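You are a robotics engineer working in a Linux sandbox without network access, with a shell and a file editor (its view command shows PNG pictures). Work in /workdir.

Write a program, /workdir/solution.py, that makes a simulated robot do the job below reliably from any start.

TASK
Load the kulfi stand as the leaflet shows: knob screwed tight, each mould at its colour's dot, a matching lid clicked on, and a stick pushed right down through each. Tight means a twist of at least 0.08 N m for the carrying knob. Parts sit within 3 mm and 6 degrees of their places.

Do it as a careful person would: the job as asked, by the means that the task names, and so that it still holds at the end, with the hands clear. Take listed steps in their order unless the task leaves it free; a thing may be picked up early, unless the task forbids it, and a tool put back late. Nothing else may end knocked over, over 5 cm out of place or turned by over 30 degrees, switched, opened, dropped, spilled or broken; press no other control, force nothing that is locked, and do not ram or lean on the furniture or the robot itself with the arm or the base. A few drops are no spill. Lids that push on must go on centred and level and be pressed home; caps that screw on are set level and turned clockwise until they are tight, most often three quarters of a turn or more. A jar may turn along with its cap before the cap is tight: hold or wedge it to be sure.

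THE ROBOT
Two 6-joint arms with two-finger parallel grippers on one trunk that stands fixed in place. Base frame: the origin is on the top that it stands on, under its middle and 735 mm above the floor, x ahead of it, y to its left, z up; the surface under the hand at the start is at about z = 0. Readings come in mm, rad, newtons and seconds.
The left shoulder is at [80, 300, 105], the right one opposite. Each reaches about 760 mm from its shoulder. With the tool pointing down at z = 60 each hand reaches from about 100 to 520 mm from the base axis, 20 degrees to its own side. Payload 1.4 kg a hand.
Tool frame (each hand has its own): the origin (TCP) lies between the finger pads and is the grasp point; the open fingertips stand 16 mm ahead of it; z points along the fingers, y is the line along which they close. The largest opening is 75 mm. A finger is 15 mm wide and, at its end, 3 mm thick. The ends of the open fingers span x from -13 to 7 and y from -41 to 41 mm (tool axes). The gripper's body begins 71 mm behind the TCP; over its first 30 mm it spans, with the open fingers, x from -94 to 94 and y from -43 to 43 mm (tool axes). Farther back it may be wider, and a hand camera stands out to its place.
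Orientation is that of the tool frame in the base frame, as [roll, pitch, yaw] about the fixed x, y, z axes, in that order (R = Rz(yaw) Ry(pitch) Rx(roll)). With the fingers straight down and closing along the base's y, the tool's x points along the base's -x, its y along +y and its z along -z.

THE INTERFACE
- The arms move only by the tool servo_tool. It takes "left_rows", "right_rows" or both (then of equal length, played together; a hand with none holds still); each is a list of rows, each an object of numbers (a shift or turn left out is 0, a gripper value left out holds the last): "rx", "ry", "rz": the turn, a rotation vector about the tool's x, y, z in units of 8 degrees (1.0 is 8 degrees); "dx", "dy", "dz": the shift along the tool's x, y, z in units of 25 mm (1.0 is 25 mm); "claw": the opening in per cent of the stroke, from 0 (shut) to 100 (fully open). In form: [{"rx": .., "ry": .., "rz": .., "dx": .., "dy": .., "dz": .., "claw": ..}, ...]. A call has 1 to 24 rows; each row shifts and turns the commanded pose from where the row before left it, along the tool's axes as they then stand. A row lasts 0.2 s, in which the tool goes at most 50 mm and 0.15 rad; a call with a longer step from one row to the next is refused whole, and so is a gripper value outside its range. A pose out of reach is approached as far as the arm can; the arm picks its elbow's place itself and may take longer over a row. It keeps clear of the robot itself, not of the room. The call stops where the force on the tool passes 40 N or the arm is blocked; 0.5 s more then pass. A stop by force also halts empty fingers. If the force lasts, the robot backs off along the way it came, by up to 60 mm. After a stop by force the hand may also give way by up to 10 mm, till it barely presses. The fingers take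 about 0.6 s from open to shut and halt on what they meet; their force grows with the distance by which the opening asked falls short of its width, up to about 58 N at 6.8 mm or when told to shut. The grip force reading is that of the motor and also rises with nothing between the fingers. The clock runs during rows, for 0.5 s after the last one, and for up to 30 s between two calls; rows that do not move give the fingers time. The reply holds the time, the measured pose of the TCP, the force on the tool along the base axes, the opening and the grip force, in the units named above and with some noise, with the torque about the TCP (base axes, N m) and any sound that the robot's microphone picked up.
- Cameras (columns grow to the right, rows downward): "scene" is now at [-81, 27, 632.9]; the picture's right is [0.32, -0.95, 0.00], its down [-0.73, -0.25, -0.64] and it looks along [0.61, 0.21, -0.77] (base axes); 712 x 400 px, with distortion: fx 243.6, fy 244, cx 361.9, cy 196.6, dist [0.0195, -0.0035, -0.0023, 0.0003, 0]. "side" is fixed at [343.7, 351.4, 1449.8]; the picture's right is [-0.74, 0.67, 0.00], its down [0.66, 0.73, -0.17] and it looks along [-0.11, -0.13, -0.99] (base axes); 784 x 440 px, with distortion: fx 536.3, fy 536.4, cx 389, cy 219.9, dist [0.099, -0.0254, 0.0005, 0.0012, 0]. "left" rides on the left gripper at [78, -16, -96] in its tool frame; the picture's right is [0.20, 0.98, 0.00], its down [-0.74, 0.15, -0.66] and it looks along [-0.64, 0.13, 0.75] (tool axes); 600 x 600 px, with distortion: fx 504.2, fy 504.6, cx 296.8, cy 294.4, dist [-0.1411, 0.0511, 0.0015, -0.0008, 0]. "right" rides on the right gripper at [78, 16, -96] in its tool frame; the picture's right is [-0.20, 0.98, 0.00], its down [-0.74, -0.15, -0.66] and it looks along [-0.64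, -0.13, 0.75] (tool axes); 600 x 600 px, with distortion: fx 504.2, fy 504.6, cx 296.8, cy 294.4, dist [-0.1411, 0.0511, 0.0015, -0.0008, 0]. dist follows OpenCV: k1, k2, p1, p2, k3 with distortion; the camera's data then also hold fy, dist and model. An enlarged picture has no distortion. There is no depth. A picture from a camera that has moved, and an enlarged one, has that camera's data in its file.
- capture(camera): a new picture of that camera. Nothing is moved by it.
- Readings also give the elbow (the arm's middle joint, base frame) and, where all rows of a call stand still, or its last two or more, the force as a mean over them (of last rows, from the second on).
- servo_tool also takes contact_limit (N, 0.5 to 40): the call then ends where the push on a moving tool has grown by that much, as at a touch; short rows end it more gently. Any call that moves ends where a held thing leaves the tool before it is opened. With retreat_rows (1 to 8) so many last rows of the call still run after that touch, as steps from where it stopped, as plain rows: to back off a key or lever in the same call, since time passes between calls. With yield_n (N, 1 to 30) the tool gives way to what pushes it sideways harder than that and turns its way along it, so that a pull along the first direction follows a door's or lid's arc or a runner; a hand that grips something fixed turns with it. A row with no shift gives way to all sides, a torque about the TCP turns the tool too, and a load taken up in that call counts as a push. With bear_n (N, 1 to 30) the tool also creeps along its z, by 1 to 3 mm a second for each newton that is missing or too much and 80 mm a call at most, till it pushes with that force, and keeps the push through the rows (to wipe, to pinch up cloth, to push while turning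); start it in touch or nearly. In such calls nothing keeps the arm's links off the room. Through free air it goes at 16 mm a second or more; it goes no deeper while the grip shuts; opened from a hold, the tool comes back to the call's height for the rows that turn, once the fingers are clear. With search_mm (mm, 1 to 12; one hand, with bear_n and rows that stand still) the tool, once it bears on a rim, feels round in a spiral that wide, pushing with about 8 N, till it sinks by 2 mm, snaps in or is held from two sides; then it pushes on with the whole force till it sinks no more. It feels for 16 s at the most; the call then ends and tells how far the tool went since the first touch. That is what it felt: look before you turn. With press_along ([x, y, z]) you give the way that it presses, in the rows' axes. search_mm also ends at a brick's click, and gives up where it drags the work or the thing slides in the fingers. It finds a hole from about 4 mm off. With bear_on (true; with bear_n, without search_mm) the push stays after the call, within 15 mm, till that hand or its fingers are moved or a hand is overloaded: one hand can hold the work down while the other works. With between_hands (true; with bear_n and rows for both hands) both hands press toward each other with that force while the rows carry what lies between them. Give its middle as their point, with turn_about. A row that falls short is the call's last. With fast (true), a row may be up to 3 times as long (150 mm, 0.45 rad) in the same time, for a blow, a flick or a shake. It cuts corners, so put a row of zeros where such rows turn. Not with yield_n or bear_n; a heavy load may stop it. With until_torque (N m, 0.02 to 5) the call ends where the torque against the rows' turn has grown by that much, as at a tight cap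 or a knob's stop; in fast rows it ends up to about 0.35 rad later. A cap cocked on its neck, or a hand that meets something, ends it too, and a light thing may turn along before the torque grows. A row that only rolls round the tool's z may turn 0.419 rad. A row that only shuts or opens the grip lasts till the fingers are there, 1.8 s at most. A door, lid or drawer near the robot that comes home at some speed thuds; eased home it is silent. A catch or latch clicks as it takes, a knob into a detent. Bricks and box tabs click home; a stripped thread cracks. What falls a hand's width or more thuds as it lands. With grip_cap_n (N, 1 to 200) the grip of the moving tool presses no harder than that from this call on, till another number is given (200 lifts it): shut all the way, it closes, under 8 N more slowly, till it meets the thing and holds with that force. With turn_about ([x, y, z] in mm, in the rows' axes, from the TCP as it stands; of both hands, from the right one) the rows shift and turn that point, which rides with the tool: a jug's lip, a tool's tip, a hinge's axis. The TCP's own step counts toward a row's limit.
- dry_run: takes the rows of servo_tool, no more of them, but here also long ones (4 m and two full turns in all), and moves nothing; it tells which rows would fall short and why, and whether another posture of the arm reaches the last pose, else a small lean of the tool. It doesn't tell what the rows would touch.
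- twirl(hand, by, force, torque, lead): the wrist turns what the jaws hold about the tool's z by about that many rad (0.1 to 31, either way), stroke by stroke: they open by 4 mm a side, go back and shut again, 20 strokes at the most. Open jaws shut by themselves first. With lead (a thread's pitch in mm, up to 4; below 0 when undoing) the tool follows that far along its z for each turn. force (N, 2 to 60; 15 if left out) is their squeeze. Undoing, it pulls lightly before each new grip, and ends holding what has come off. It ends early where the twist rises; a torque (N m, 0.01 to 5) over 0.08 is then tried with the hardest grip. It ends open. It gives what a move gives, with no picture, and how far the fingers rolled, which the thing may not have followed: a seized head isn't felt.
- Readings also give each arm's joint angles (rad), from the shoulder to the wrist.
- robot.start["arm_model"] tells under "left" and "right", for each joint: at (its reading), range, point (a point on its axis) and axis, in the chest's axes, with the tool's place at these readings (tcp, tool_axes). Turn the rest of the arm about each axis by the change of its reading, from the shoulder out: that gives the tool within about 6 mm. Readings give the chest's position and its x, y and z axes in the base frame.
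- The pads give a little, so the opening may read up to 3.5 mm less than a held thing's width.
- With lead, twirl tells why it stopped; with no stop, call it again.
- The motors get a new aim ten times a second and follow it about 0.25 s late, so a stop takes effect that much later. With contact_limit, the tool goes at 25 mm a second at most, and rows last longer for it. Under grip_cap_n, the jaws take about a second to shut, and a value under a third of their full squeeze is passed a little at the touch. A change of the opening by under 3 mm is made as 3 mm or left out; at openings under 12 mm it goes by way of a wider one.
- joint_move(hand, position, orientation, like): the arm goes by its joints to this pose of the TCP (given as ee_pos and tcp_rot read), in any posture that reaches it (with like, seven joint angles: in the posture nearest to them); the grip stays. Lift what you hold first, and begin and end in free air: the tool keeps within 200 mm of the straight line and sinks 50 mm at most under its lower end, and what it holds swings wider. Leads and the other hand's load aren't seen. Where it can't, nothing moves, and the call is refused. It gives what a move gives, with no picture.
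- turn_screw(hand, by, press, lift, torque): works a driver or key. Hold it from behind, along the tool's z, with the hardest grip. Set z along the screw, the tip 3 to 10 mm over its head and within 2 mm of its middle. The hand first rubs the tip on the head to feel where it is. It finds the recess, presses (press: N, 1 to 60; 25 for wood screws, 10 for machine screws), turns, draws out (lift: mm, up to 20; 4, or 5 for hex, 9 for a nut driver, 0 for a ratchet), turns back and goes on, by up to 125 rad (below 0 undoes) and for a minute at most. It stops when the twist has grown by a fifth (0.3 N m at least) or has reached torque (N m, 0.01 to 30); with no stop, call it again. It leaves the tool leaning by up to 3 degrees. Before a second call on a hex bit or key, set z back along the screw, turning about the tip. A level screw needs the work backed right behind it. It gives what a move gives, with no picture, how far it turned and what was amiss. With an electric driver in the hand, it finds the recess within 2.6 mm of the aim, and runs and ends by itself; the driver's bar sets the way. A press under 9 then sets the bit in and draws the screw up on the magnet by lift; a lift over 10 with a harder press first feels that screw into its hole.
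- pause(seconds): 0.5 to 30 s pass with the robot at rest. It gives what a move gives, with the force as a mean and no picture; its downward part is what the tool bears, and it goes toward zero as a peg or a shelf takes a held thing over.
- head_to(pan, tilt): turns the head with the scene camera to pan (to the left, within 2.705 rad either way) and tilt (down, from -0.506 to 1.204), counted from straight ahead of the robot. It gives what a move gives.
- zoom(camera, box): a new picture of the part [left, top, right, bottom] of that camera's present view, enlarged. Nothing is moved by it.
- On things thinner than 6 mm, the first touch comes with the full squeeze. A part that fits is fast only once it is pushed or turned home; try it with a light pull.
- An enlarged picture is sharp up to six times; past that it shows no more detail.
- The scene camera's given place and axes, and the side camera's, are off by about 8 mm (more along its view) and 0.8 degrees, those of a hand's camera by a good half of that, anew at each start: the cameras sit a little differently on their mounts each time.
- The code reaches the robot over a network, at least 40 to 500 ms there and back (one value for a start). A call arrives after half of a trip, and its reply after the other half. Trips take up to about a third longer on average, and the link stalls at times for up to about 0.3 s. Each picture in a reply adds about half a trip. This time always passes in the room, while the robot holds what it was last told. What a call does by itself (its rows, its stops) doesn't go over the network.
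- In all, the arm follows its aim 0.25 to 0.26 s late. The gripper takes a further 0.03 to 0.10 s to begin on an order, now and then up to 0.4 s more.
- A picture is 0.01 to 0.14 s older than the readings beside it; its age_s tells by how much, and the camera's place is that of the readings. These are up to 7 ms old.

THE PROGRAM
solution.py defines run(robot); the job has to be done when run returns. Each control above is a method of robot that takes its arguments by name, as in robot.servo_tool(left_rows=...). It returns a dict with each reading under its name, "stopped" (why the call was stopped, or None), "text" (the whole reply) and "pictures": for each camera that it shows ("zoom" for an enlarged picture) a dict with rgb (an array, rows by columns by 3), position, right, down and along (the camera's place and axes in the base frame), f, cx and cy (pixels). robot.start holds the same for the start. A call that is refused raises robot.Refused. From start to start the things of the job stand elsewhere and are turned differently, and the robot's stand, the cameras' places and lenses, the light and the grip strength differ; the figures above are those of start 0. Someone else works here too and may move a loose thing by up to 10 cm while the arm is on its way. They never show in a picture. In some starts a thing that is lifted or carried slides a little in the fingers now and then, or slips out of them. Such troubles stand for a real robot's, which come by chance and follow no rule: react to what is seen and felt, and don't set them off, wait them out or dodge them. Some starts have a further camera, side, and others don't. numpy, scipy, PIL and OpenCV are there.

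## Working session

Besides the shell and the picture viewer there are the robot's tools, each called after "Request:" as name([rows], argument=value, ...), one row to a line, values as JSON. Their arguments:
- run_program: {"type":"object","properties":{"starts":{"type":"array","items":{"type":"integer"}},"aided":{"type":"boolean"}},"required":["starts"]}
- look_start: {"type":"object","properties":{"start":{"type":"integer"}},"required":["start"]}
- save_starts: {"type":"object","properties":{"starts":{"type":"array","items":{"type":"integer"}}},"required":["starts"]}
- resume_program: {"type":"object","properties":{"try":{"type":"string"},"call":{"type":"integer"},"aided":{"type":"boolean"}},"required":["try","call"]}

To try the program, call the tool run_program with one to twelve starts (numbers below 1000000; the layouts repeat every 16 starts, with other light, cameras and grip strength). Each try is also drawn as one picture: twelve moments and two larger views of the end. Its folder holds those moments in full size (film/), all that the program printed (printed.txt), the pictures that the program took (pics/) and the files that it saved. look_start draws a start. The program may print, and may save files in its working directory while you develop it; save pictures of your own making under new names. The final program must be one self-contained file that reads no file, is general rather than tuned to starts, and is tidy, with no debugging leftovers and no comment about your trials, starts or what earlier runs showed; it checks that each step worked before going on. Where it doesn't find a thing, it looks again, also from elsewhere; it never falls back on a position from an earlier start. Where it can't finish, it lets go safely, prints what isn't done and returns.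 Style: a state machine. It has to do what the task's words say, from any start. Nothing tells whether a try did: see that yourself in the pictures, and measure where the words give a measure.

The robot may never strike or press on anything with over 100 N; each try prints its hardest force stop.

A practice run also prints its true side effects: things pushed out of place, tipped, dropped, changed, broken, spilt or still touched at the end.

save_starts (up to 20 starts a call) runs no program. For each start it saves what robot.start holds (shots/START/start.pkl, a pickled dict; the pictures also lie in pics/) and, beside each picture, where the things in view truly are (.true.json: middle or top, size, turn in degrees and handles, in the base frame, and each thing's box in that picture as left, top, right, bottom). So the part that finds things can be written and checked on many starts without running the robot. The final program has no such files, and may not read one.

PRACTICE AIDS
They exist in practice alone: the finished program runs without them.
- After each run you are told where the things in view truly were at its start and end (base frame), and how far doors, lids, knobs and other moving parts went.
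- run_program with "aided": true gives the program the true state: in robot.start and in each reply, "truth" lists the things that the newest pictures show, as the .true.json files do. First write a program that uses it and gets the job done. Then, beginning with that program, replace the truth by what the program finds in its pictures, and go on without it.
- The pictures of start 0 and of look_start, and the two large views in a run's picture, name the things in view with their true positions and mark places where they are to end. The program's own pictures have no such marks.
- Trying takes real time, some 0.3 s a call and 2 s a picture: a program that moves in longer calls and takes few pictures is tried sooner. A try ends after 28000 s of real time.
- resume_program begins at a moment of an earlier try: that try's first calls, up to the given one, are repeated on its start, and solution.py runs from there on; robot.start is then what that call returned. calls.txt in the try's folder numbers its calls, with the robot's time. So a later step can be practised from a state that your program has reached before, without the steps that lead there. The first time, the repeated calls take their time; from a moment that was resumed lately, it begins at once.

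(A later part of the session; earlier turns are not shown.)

Request:
run_program(starts=[0,1,3,5,8,10,13,14], aided=true)

```text
start 0: the program ran to its end; ended at 89 s after 67 calls; force stops 0; side effects: none; picture: runs/017_start0/film.png
truly, at the start (base frame, mm): pista kulfi mould middle [288.0, 505.0, 57.0], turned -90.0 degrees; bamboo stick middle [208.0, -285.0, 70.0], turned -90.0 degrees; mango kulfi mould middle [128.0, 431.0, 17.0], turned -101.0 degrees; bamboo stick middle [278.0, -285.0, 70.0], turned -90.0 degrees; rose kulfi mould middle [363.0, 505.0, 57.0], turned -90.0 degrees; bamboo stick middle [348.0, -285.0, 70.0], turned -90.0 degrees; pista kulfi mould middle [363.0, 425.0, 57.0], turned -90.0 degrees; bamboo stick middle [228.0, -335.0, 70.0], turned -90.0 degrees; mango kulfi mould middle [213.0, 505.0, 57.0], turned -90.0 degrees; bamboo stick middle [298.0, -335.0, 70.0], turned -90.0 degrees; rose kulfi mould middle [288.0, 425.0, 57.0], turned -90.0 degrees; bamboo stick middle [368.0, -335.0, 70.0], turned -90.0 degrees; carrying knob middle [373.0, -20.0, 29.0], turned -90.0 degrees; mould lid middle [288.0, 250.0, 21.0], turned -90.0 degrees; mould lid middle [367.0, 335.0, 21.0], turned -90.0 degrees; mould lid middle [191.0, 323.0, 21.0], turned 2.0 degrees
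truly, at the end (base frame, mm): pista kulfi mould middle [288.0, 505.0, 57.0], turned -90.0 degrees; bamboo stick middle [208.0, -285.0, 70.0], turned -90.0 degrees; mango kulfi mould middle [128.0, 431.0, 17.0], turned -101.0 degrees; bamboo stick middle [278.0, -285.0, 70.0], turned -90.0 degrees; rose kulfi mould middle [363.0, 505.0, 57.0], turned -90.0 degrees; bamboo stick middle [348.0, -285.0, 70.0], turned -90.0 degrees; pista kulfi mould middle [363.0, 425.0, 57.0], turned -90.0 degrees; bamboo stick middle [228.0, -335.0, 70.0], turned -90.0 degrees; mango kulfi mould middle [213.0, 505.0, 57.0], turned -90.0 degrees; bamboo stick middle [298.0, -335.0, 70.0], turned -90.0 degrees; rose kulfi mould middle [288.0, 425.0, 57.0], turned -90.0 degrees; bamboo stick middle [368.0, -335.0, 70.0], turned -90.0 degrees; carrying knob middle [373.0, -20.0, 29.0], turned -90.0 degrees; mould lid middle [288.0, 250.0, 21.0], turned -90.0 degrees; mould lid middle [367.0, 335.0, 21.0], turned -90.0 degrees; mould lid middle [191.0, 323.0, 21.0], turned 2.0 degrees

start 1: the program ran to its end; ended at 93 s after 64 calls; force stops 0; side effects: none; picture: runs/017_start1/film.png
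truly, at the start (base frame, mm): pista kulfi mould middle [288.0, 505.0, 57.0], turned -90.0 degrees; bamboo stick middle [208.0, -285.0, 70.0], turned -90.0 degrees; mango kulfi mould middle [213.0, 425.0, 57.0], turned -90.0 degrees; bamboo stick middle [278.0, -285.0, 70.0], turned -90.0 degrees; rose kulfi mould middle [363.0, 505.0, 57.0], turned -90.0 degrees; bamboo stick middle [348.0, -285.0, 70.0], turned -90.0 degrees; pista kulfi mould middle [363.0, 425.0, 57.0], turned -90.0 degrees; bamboo stick middle [228.0, -335.0, 70.0], turned -90.0 degrees; mango kulfi mould middle [123.0, 486.0, 16.0], turned -80.0 degrees; bamboo stick middle [298.0, -335.0, 70.0], turned -90.0 degrees; rose kulfi mould middle [288.0, 425.0, 57.0], turned -90.0 degrees; bamboo stick middle [368.0, -335.0, 70.0], turned -90.0 degrees; carrying knob middle [373.0, -20.0, 29.0], turned -90.0 degrees; mould lid middle [296.0, 200.0, 20.0], turned 51.0 degrees; mould lid middle [367.0, 335.0, 21.0], turned -90.0 degrees; mould lid middle [194.0, 335.0, 21.0], turned 22.0 degrees
truly, at the end (base frame, mm): pista kulfi mould middle [288.0, 505.0, 57.0], turned -90.0 degrees; bamboo stick middle [208.0, -285.0, 70.0], turned -90.0 degrees; mango kulfi mould middle [213.0, 425.0, 57.0], turned -90.0 degrees; bamboo stick middle [278.0, -285.0, 70.0], turned -90.0 degrees; rose kulfi mould middle [363.0, 505.0, 57.0], turned -90.0 degrees; bamboo stick middle [348.0, -285.0, 70.0], turned -90.0 degrees; pista kulfi mould middle [363.0, 425.0, 57.0], turned -90.0 degrees; bamboo stick middle [228.0, -335.0, 70.0], turned -90.0 degrees; mango kulfi mould middle [123.0, 486.0, 16.0], turned -80.0 degrees; bamboo stick middle [298.0, -335.0, 70.0], turned -90.0 degrees; rose kulfi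 mould middle [288.0, 425.0, 57.0], turned -90.0 degrees; bamboo stick middle [368.0, -335.0, 70.0], turned -90.0 degrees; carrying knob middle [373.0, -20.0, 29.0], turned -90.0 degrees; mould lid middle [296.0, 200.0, 20.0], turned 51.0 degrees; mould lid middle [367.0, 335.0, 21.0], turned -90.0 degrees; mould lid middle [194.0, 335.0, 21.0], turned 22.0 degrees

start 3: the program ran to its end; ended at 110 s after 70 calls; force stops 0; side effects: none; picture: runs/017_start3/film.png
truly, at the start (base frame, mm): pista kulfi mould middle [288.0, 455.0, 57.0], turned -90.0 degrees; bamboo stick middle [208.0, -335.0, 70.0], turned -90.0 degrees; mango kulfi mould middle [213.0, 375.0, 57.0], turned -90.0 degrees; bamboo stick middle [278.0, -335.0, 70.0], turned -90.0 degrees; rose kulfi mould middle [363.0, 455.0, 57.0], turned -90.0 degrees; bamboo stick middle [348.0, -335.0, 70.0], turned -90.0 degrees; pista kulfi mould middle [363.0, 375.0, 57.0], turned -90.0 degrees; bamboo stick middle [228.0, -385.0, 70.0], turned -90.0 degrees; mango kulfi mould middle [213.0, 455.0, 57.0], turned -90.0 degrees; bamboo stick middle [298.0, -385.0, 70.0], turned -90.0 degrees; rose kulfi mould middle [288.0, 375.0, 57.0], turned -90.0 degrees; bamboo stick middle [368.0, -385.0, 70.0], turned -90.0 degrees; carrying knob middle [373.0, -70.0, 29.0], turned -90.0 degrees; mould lid middle [297.0, 146.0, 18.0], turned 88.0 degrees; mould lid middle [367.0, 285.0, 21.0], turned -90.0 degrees; mould lid middle [186.0, 299.0, 21.0], turned 162.0 degrees
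truly, at the end (base frame, mm): pista kulfi mould middle [288.0, 455.0, 57.0], turned -90.0 degrees; bamboo stick middle [208.0, -335.0, 70.0], turned -90.0 degrees; mango kulfi mould middle [213.0, 375.0, 57.0], turned -90.0 degrees; bamboo stick middle [278.0, -335.0, 70.0], turned -90.0 degrees; rose kulfi mould middle [363.0, 455.0, 57.0], turned -90.0 degrees; bamboo stick middle [348.0, -335.0, 70.0], turned -90.0 degrees; pista kulfi mould middle [363.0, 375.0, 57.0], turned -90.0 degrees; bamboo stick middle [228.0, -385.0, 70.0], turned -90.0 degrees; mango kulfi mould middle [213.0, 455.0, 57.0], turned -90.0 degrees; bamboo stick middle [298.0, -385.0, 70.0], turned -90.0 degrees; rose kulfi mould middle [288.0, 375.0, 57.0], turned -90.0 degrees; bamboo stick middle [368.0, -385.0, 70.0], turned -90.0 degrees; carrying knob middle [373.0, -70.0, 29.0], turned -90.0 degrees; mould lid middle [297.0, 146.0, 18.0], turned 88.0 degrees; mould lid middle [367.0, 285.0, 21.0], turned -90.0 degrees; mould lid middle [186.0, 299.0, 21.0], turned 162.0 degrees

start 5: the program ran to its end; ended at 98 s after 71 calls; force stops 0; side effects: none; picture: runs/017_start5/film.png
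truly, at the start (base frame, mm): pista kulfi mould middle [257.0, 451.0, 57.0], turned -88.0 degrees; bamboo stick middle [208.0, -335.0, 70.0], turned -90.0 degrees; mango kulfi mould middle [185.0, 369.0, 57.0], turned -88.0 degrees; bamboo stick middle [278.0, -335.0, 70.0], turned -90.0 degrees; rose kulfi mould middle [332.0, 453.0, 57.0], turned -88.0 degrees; bamboo stick middle [348.0, -335.0, 70.0], turned -90.0 degrees; pista kulfi mould middle [335.0, 373.0, 57.0], turned -88.0 degrees; bamboo stick middle [228.0, -385.0, 70.0], turned -90.0 degrees; mango kulfi mould middle [182.0, 449.0, 57.0], turned -88.0 degrees; bamboo stick middle [298.0, -385.0, 70.0], turned -90.0 degrees; rose kulfi mould middle [260.0, 371.0, 57.0], turned -88.0 degrees; carrying knob middle [373.0, -70.0, 29.0], turned -90.0 degrees; mould lid middle [247.0, 144.0, 19.0], turned -71.0 degrees; mould lid middle [342.0, 283.0, 21.0], turned -88.0 degrees; mould lid middle [184.0, 279.0, 21.0], turned -88.0 degrees; mould lid middle [344.0, 198.0, 21.0], turned -88.0 degrees
truly, at the end (base frame, mm): pista kulfi mould middle [257.0, 451.0, 57.0], turned -88.0 degrees; bamboo stick middle [208.0, -335.0, 70.0], turned -90.0 degrees; mango kulfi mould middle [185.0, 369.0, 57.0], turned -88.0 degrees; bamboo stick middle [278.0, -335.0, 70.0], turned -90.0 degrees; rose kulfi mould middle [332.0, 453.0, 57.0], turned -88.0 degrees; bamboo stick middle [348.0, -335.0, 70.0], turned -90.0 degrees; pista kulfi mould middle [335.0, 373.0, 57.0], turned -88.0 degrees; bamboo stick middle [228.0, -385.0, 70.0], turned -90.0 degrees; mango kulfi mould middle [182.0, 449.0, 57.0], turned -88.0 degrees; bamboo stick middle [298.0, -385.0, 70.0], turned -90.0 degrees; rose kulfi mould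 middle [260.0, 371.0, 57.0], turned -88.0 degrees; bamboo stick middle [368.0, -385.0, 70.0], turned -90.0 degrees; carrying knob middle [373.0, -70.0, 29.0], turned -90.0 degrees; mould lid middle [247.0, 144.0, 19.0], turned -71.0 degrees; mould lid middle [342.0, 283.0, 21.0], turned -88.0 degrees; mould lid middle [184.0, 279.0, 21.0], turned -88.0 degrees

start 8: the program ran to its end; ended at 81 s after 67 calls; force stops 0; side effects: none; picture: runs/017_start8/film.png
truly, at the start (base frame, mm): pista kulfi mould middle [284.0, 495.0, 57.0], turned -90.0 degrees; bamboo stick middle [208.0, -285.0, 70.0], turned -90.0 degrees; mango kulfi mould middle [209.0, 414.0, 57.0], turned -90.0 degrees; bamboo stick middle [278.0, -285.0, 70.0], turned -90.0 degrees; rose kulfi mould middle [359.0, 496.0, 57.0], turned -90.0 degrees; bamboo stick middle [348.0, -285.0, 70.0], turned -90.0 degrees; pista kulfi mould middle [359.0, 416.0, 57.0], turned -90.0 degrees; bamboo stick middle [228.0, -335.0, 70.0], turned -90.0 degrees; mango kulfi mould middle [209.0, 494.0, 57.0], turned -90.0 degrees; bamboo stick middle [298.0, -335.0, 70.0], turned -90.0 degrees; rose kulfi mould middle [284.0, 415.0, 57.0], turned -90.0 degrees; bamboo stick middle [368.0, -335.0, 70.0], turned -90.0 degrees; carrying knob middle [373.0, -20.0, 29.0], turned -90.0 degrees; mould lid middle [293.0, 211.0, 21.0], turned 173.0 degrees; mould lid middle [364.0, 326.0, 21.0], turned -90.0 degrees; mould lid middle [163.0, 338.0, 19.0], turned -71.0 degrees
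truly, at the end (base frame, mm): pista kulfi mould middle [284.0, 495.0, 57.0], turned -90.0 degrees; bamboo stick middle [208.0, -285.0, 70.0], turned -90.0 degrees; mango kulfi mould middle [209.0, 414.0, 57.0], turned -90.0 degrees; bamboo stick middle [278.0, -285.0, 70.0], turned -90.0 degrees; rose kulfi mould middle [359.0, 496.0, 57.0], turned -90.0 degrees; bamboo stick middle [348.0, -285.0, 70.0], turned -90.0 degrees; pista kulfi mould middle [359.0, 416.0, 57.0], turned -90.0 degrees; bamboo stick middle [228.0, -335.0, 70.0], turned -90.0 degrees; mango kulfi mould middle [209.0, 494.0, 57.0], turned -90.0 degrees; bamboo stick middle [298.0, -335.0, 70.0], turned -90.0 degrees; rose kulfi mould middle [284.0, 415.0, 57.0], turned -90.0 degrees; bamboo stick middle [368.0, -335.0, 70.0], turned -90.0 degrees; carrying knob middle [373.0, -20.0, 29.0], turned -90.0 degrees; mould lid middle [293.0, 211.0, 21.0], turned 173.0 degrees; mould lid middle [364.0, 326.0, 21.0], turned -90.0 degrees; mould lid middle [163.0, 338.0, 19.0], turned -71.0 degrees

start 10: the program ran to its end; ended at 96 s after 70 calls; force stops 0; side effects: none; picture: runs/017_start10/film.png
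truly, at the start (base frame, mm): pista kulfi mould middle [288.0, 455.0, 57.0], turned -90.0 degrees; bamboo stick middle [208.0, -335.0, 70.0], turned -90.0 degrees; mango kulfi mould middle [213.0, 375.0, 57.0], turned -90.0 degrees; bamboo stick middle [278.0, -335.0, 70.0], turned -90.0 degrees; rose kulfi mould middle [363.0, 455.0, 57.0], turned -90.0 degrees; bamboo stick middle [348.0, -335.0, 70.0], turned -90.0 degrees; pista kulfi mould middle [363.0, 375.0, 57.0], turned -90.0 degrees; bamboo stick middle [228.0, -385.0, 70.0], turned -90.0 degrees; mango kulfi mould middle [127.0, 474.0, 16.0], turned -62.0 degrees; bamboo stick middle [298.0, -385.0, 70.0], turned -90.0 degrees; rose kulfi mould middle [288.0, 375.0, 57.0], turned -90.0 degrees; bamboo stick middle [368.0, -385.0, 70.0], turned -90.0 degrees; carrying knob middle [373.0, -70.0, 29.0], turned -90.0 degrees; mould lid middle [279.0, 184.0, 21.0], turned -70.0 degrees; mould lid middle [367.0, 285.0, 21.0], turned -90.0 degrees; mould lid middle [183.0, 311.0, 21.0], turned 175.0 degrees
truly, at the end (base frame, mm): pista kulfi mould middle [288.0, 455.0, 57.0], turned -90.0 degrees; bamboo stick middle [208.0, -335.0, 70.0], turned -90.0 degrees; mango kulfi mould middle [213.0, 375.0, 57.0], turned -90.0 degrees; bamboo stick middle [278.0, -335.0, 70.0], turned -90.0 degrees; rose kulfi mould middle [363.0, 455.0, 57.0], turned -90.0 degrees; bamboo stick middle [348.0, -335.0, 70.0], turned -90.0 degrees; pista kulfi mould middle [363.0, 375.0, 57.0], turned -90.0 degrees; bamboo stick middle [228.0, -385.0, 70.0], turned -90.0 degrees; mango kulfi mould middle [127.0, 474.0, 16.0], turned -62.0 degrees; bamboo stick middle [298.0, -385.0, 70.0], turned -90.0 degrees; rose kulfi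 mould middle [288.0, 375.0, 57.0], turned -90.0 degrees; bamboo stick middle [368.0, -385.0, 70.0], turned -90.0 degrees; carrying knob middle [373.0, -70.0, 29.0], turned -90.0 degrees; mould lid middle [279.0, 184.0, 21.0], turned -70.0 degrees; mould lid middle [367.0, 285.0, 21.0], turned -90.0 degrees; mould lid middle [183.0, 311.0, 21.0], turned 175.0 degrees

start 13: the program ran to its end; ended at 89 s after 71 calls; force stops 0; side effects: none; picture: runs/017_start13/film.png
truly, at the start (base frame, mm): pista kulfi mould middle [274.0, 448.0, 57.0], turned -88.0 degrees; bamboo stick middle [208.0, -335.0, 70.0], turned -90.0 degrees; mango kulfi mould middle [202.0, 365.0, 57.0], turned -88.0 degrees; bamboo stick middle [278.0, -335.0, 70.0], turned -90.0 degrees; rose kulfi mould middle [349.0, 450.0, 57.0], turned -88.0 degrees; bamboo stick middle [348.0, -335.0, 70.0], turned -90.0 degrees; pista kulfi mould middle [352.0, 370.0, 57.0], turned -88.0 degrees; bamboo stick middle [228.0, -385.0, 70.0], turned -90.0 degrees; mango kulfi mould middle [199.0, 445.0, 57.0], turned -88.0 degrees; bamboo stick middle [298.0, -385.0, 70.0], turned -90.0 degrees; rose kulfi mould middle [277.0, 368.0, 57.0], turned -88.0 degrees; carrying knob middle [373.0, -70.0, 29.0], turned -90.0 degrees; mould lid middle [283.0, 193.0, 21.0], turned -88.0 degrees; mould lid middle [352.0, 267.0, 21.0], turned 141.0 degrees; mould lid middle [165.0, 290.0, 21.0], turned -3.0 degrees; mould lid middle [356.0, 179.0, 21.0], turned -121.0 degrees
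truly, at the end (base frame, mm): pista kulfi mould middle [274.0, 448.0, 57.0], turned -88.0 degrees; bamboo stick middle [208.0, -335.0, 70.0], turned -90.0 degrees; mango kulfi mould middle [202.0, 365.0, 57.0], turned -88.0 degrees; bamboo stick middle [278.0, -335.0, 70.0], turned -90.0 degrees; rose kulfi mould middle [349.0, 450.0, 57.0], turned -88.0 degrees; bamboo stick middle [348.0, -335.0, 70.0], turned -90.0 degrees; pista kulfi mould middle [352.0, 370.0, 57.0], turned -88.0 degrees; bamboo stick middle [228.0, -385.0, 70.0], turned -90.0 degrees; mango kulfi mould middle [199.0, 445.0, 57.0], turned -88.0 degrees; bamboo stick middle [298.0, -385.0, 70.0], turned -90.0 degrees; rose kulfi mould middle [277.0, 368.0, 57.0], turned -88.0 degrees; bamboo stick middle [368.0, -385.0, 70.0], turned -90.0 degrees; carrying knob middle [373.0, -70.0, 29.0], turned -90.0 degrees; mould lid middle [283.0, 193.0, 21.0], turned -88.0 degrees; mould lid middle [352.0, 267.0, 21.0], turned 141.0 degrees; mould lid middle [165.0, 290.0, 21.0], turned -3.0 degrees

start 14: the program ran to its end; ended at 117 s after 71 calls; force stops 0; side effects: none; picture: runs/017_start14/film.png
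truly, at the start (base frame, mm): pista kulfi mould middle [288.0, 455.0, 57.0], turned -90.0 degrees; bamboo stick middle [208.0, -335.0, 70.0], turned -90.0 degrees; mango kulfi mould middle [213.0, 375.0, 57.0], turned -90.0 degrees; bamboo stick middle [278.0, -335.0, 70.0], turned -90.0 degrees; rose kulfi mould middle [363.0, 455.0, 57.0], turned -90.0 degrees; bamboo stick middle [348.0, -335.0, 70.0], turned -90.0 degrees; pista kulfi mould middle [363.0, 375.0, 57.0], turned -90.0 degrees; bamboo stick middle [228.0, -385.0, 70.0], turned -90.0 degrees; mango kulfi mould middle [213.0, 455.0, 57.0], turned -90.0 degrees; bamboo stick middle [298.0, -385.0, 70.0], turned -90.0 degrees; rose kulfi mould middle [288.0, 375.0, 57.0], turned -90.0 degrees; carrying knob middle [373.0, -70.0, 29.0], turned -90.0 degrees; mould lid middle [258.0, 157.0, 21.0], turned -95.0 degrees; mould lid middle [367.0, 285.0, 21.0], turned -90.0 degrees; mould lid middle [209.0, 285.0, 21.0], turned -90.0 degrees; mould lid middle [367.0, 200.0, 21.0], turned -90.0 degrees
truly, at the end (base frame, mm): pista kulfi mould middle [288.0, 455.0, 57.0], turned -90.0 degrees; bamboo stick middle [208.0, -335.0, 70.0], turned -90.0 degrees; mango kulfi mould middle [213.0, 375.0, 57.0], turned -90.0 degrees; bamboo stick middle [278.0, -335.0, 70.0], turned -90.0 degrees; rose kulfi mould middle [363.0, 455.0, 57.0], turned -90.0 degrees; bamboo stick middle [348.0, -335.0, 70.0], turned -90.0 degrees; pista kulfi mould middle [363.0, 375.0, 57.0], turned -90.0 degrees; bamboo stick middle [228.0, -385.0, 70.0], turned -90.0 degrees; mango kulfi mould middle [213.0, 455.0, 57.0], turned -90.0 degrees; bamboo stick middle [298.0, -385.0, 70.0], turned -90.0 degrees; rose kulfi mould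 middle [288.0, 375.0, 57.0], turned -90.0 degrees; bamboo stick middle [368.0, -385.0, 70.0], turned -90.0 degrees; carrying knob middle [373.0, -70.0, 29.0], turned -90.0 degrees; mould lid middle [258.0, 157.0, 21.0], turned -95.0 degrees; mould lid middle [367.0, 285.0, 21.0], turned -90.0 degrees; mould lid middle [209.0, 285.0, 21.0], turned -90.0 degrees
```

```bash
cd /workdir && wc -l src/*.py && ls runs | tail -30
```

```text
   86 src/a_head.py
   69 src/b_kin.py
  397 src/c_vis.py
  134 src/d_room.py
  320 src/e_arm.py
   83 src/f_cal.py
  223 src/g_look.py
  248 src/h_hand.py
  269 src/z_job.py
 1829 total
002_start8
003_start2
004_start2
005_start15
005_start2
005_start7
006_start9
007_start1
008_start1
009_start1
009_start12
009_start7
010_start2
011_start2
012_start2
012_start9
013_start2
014_start2
015_start2
015_start9
016_start2
016_start9
017_start0
017_start1
017_start10
017_start13
017_start14
017_start3
017_start5
017_start8
```

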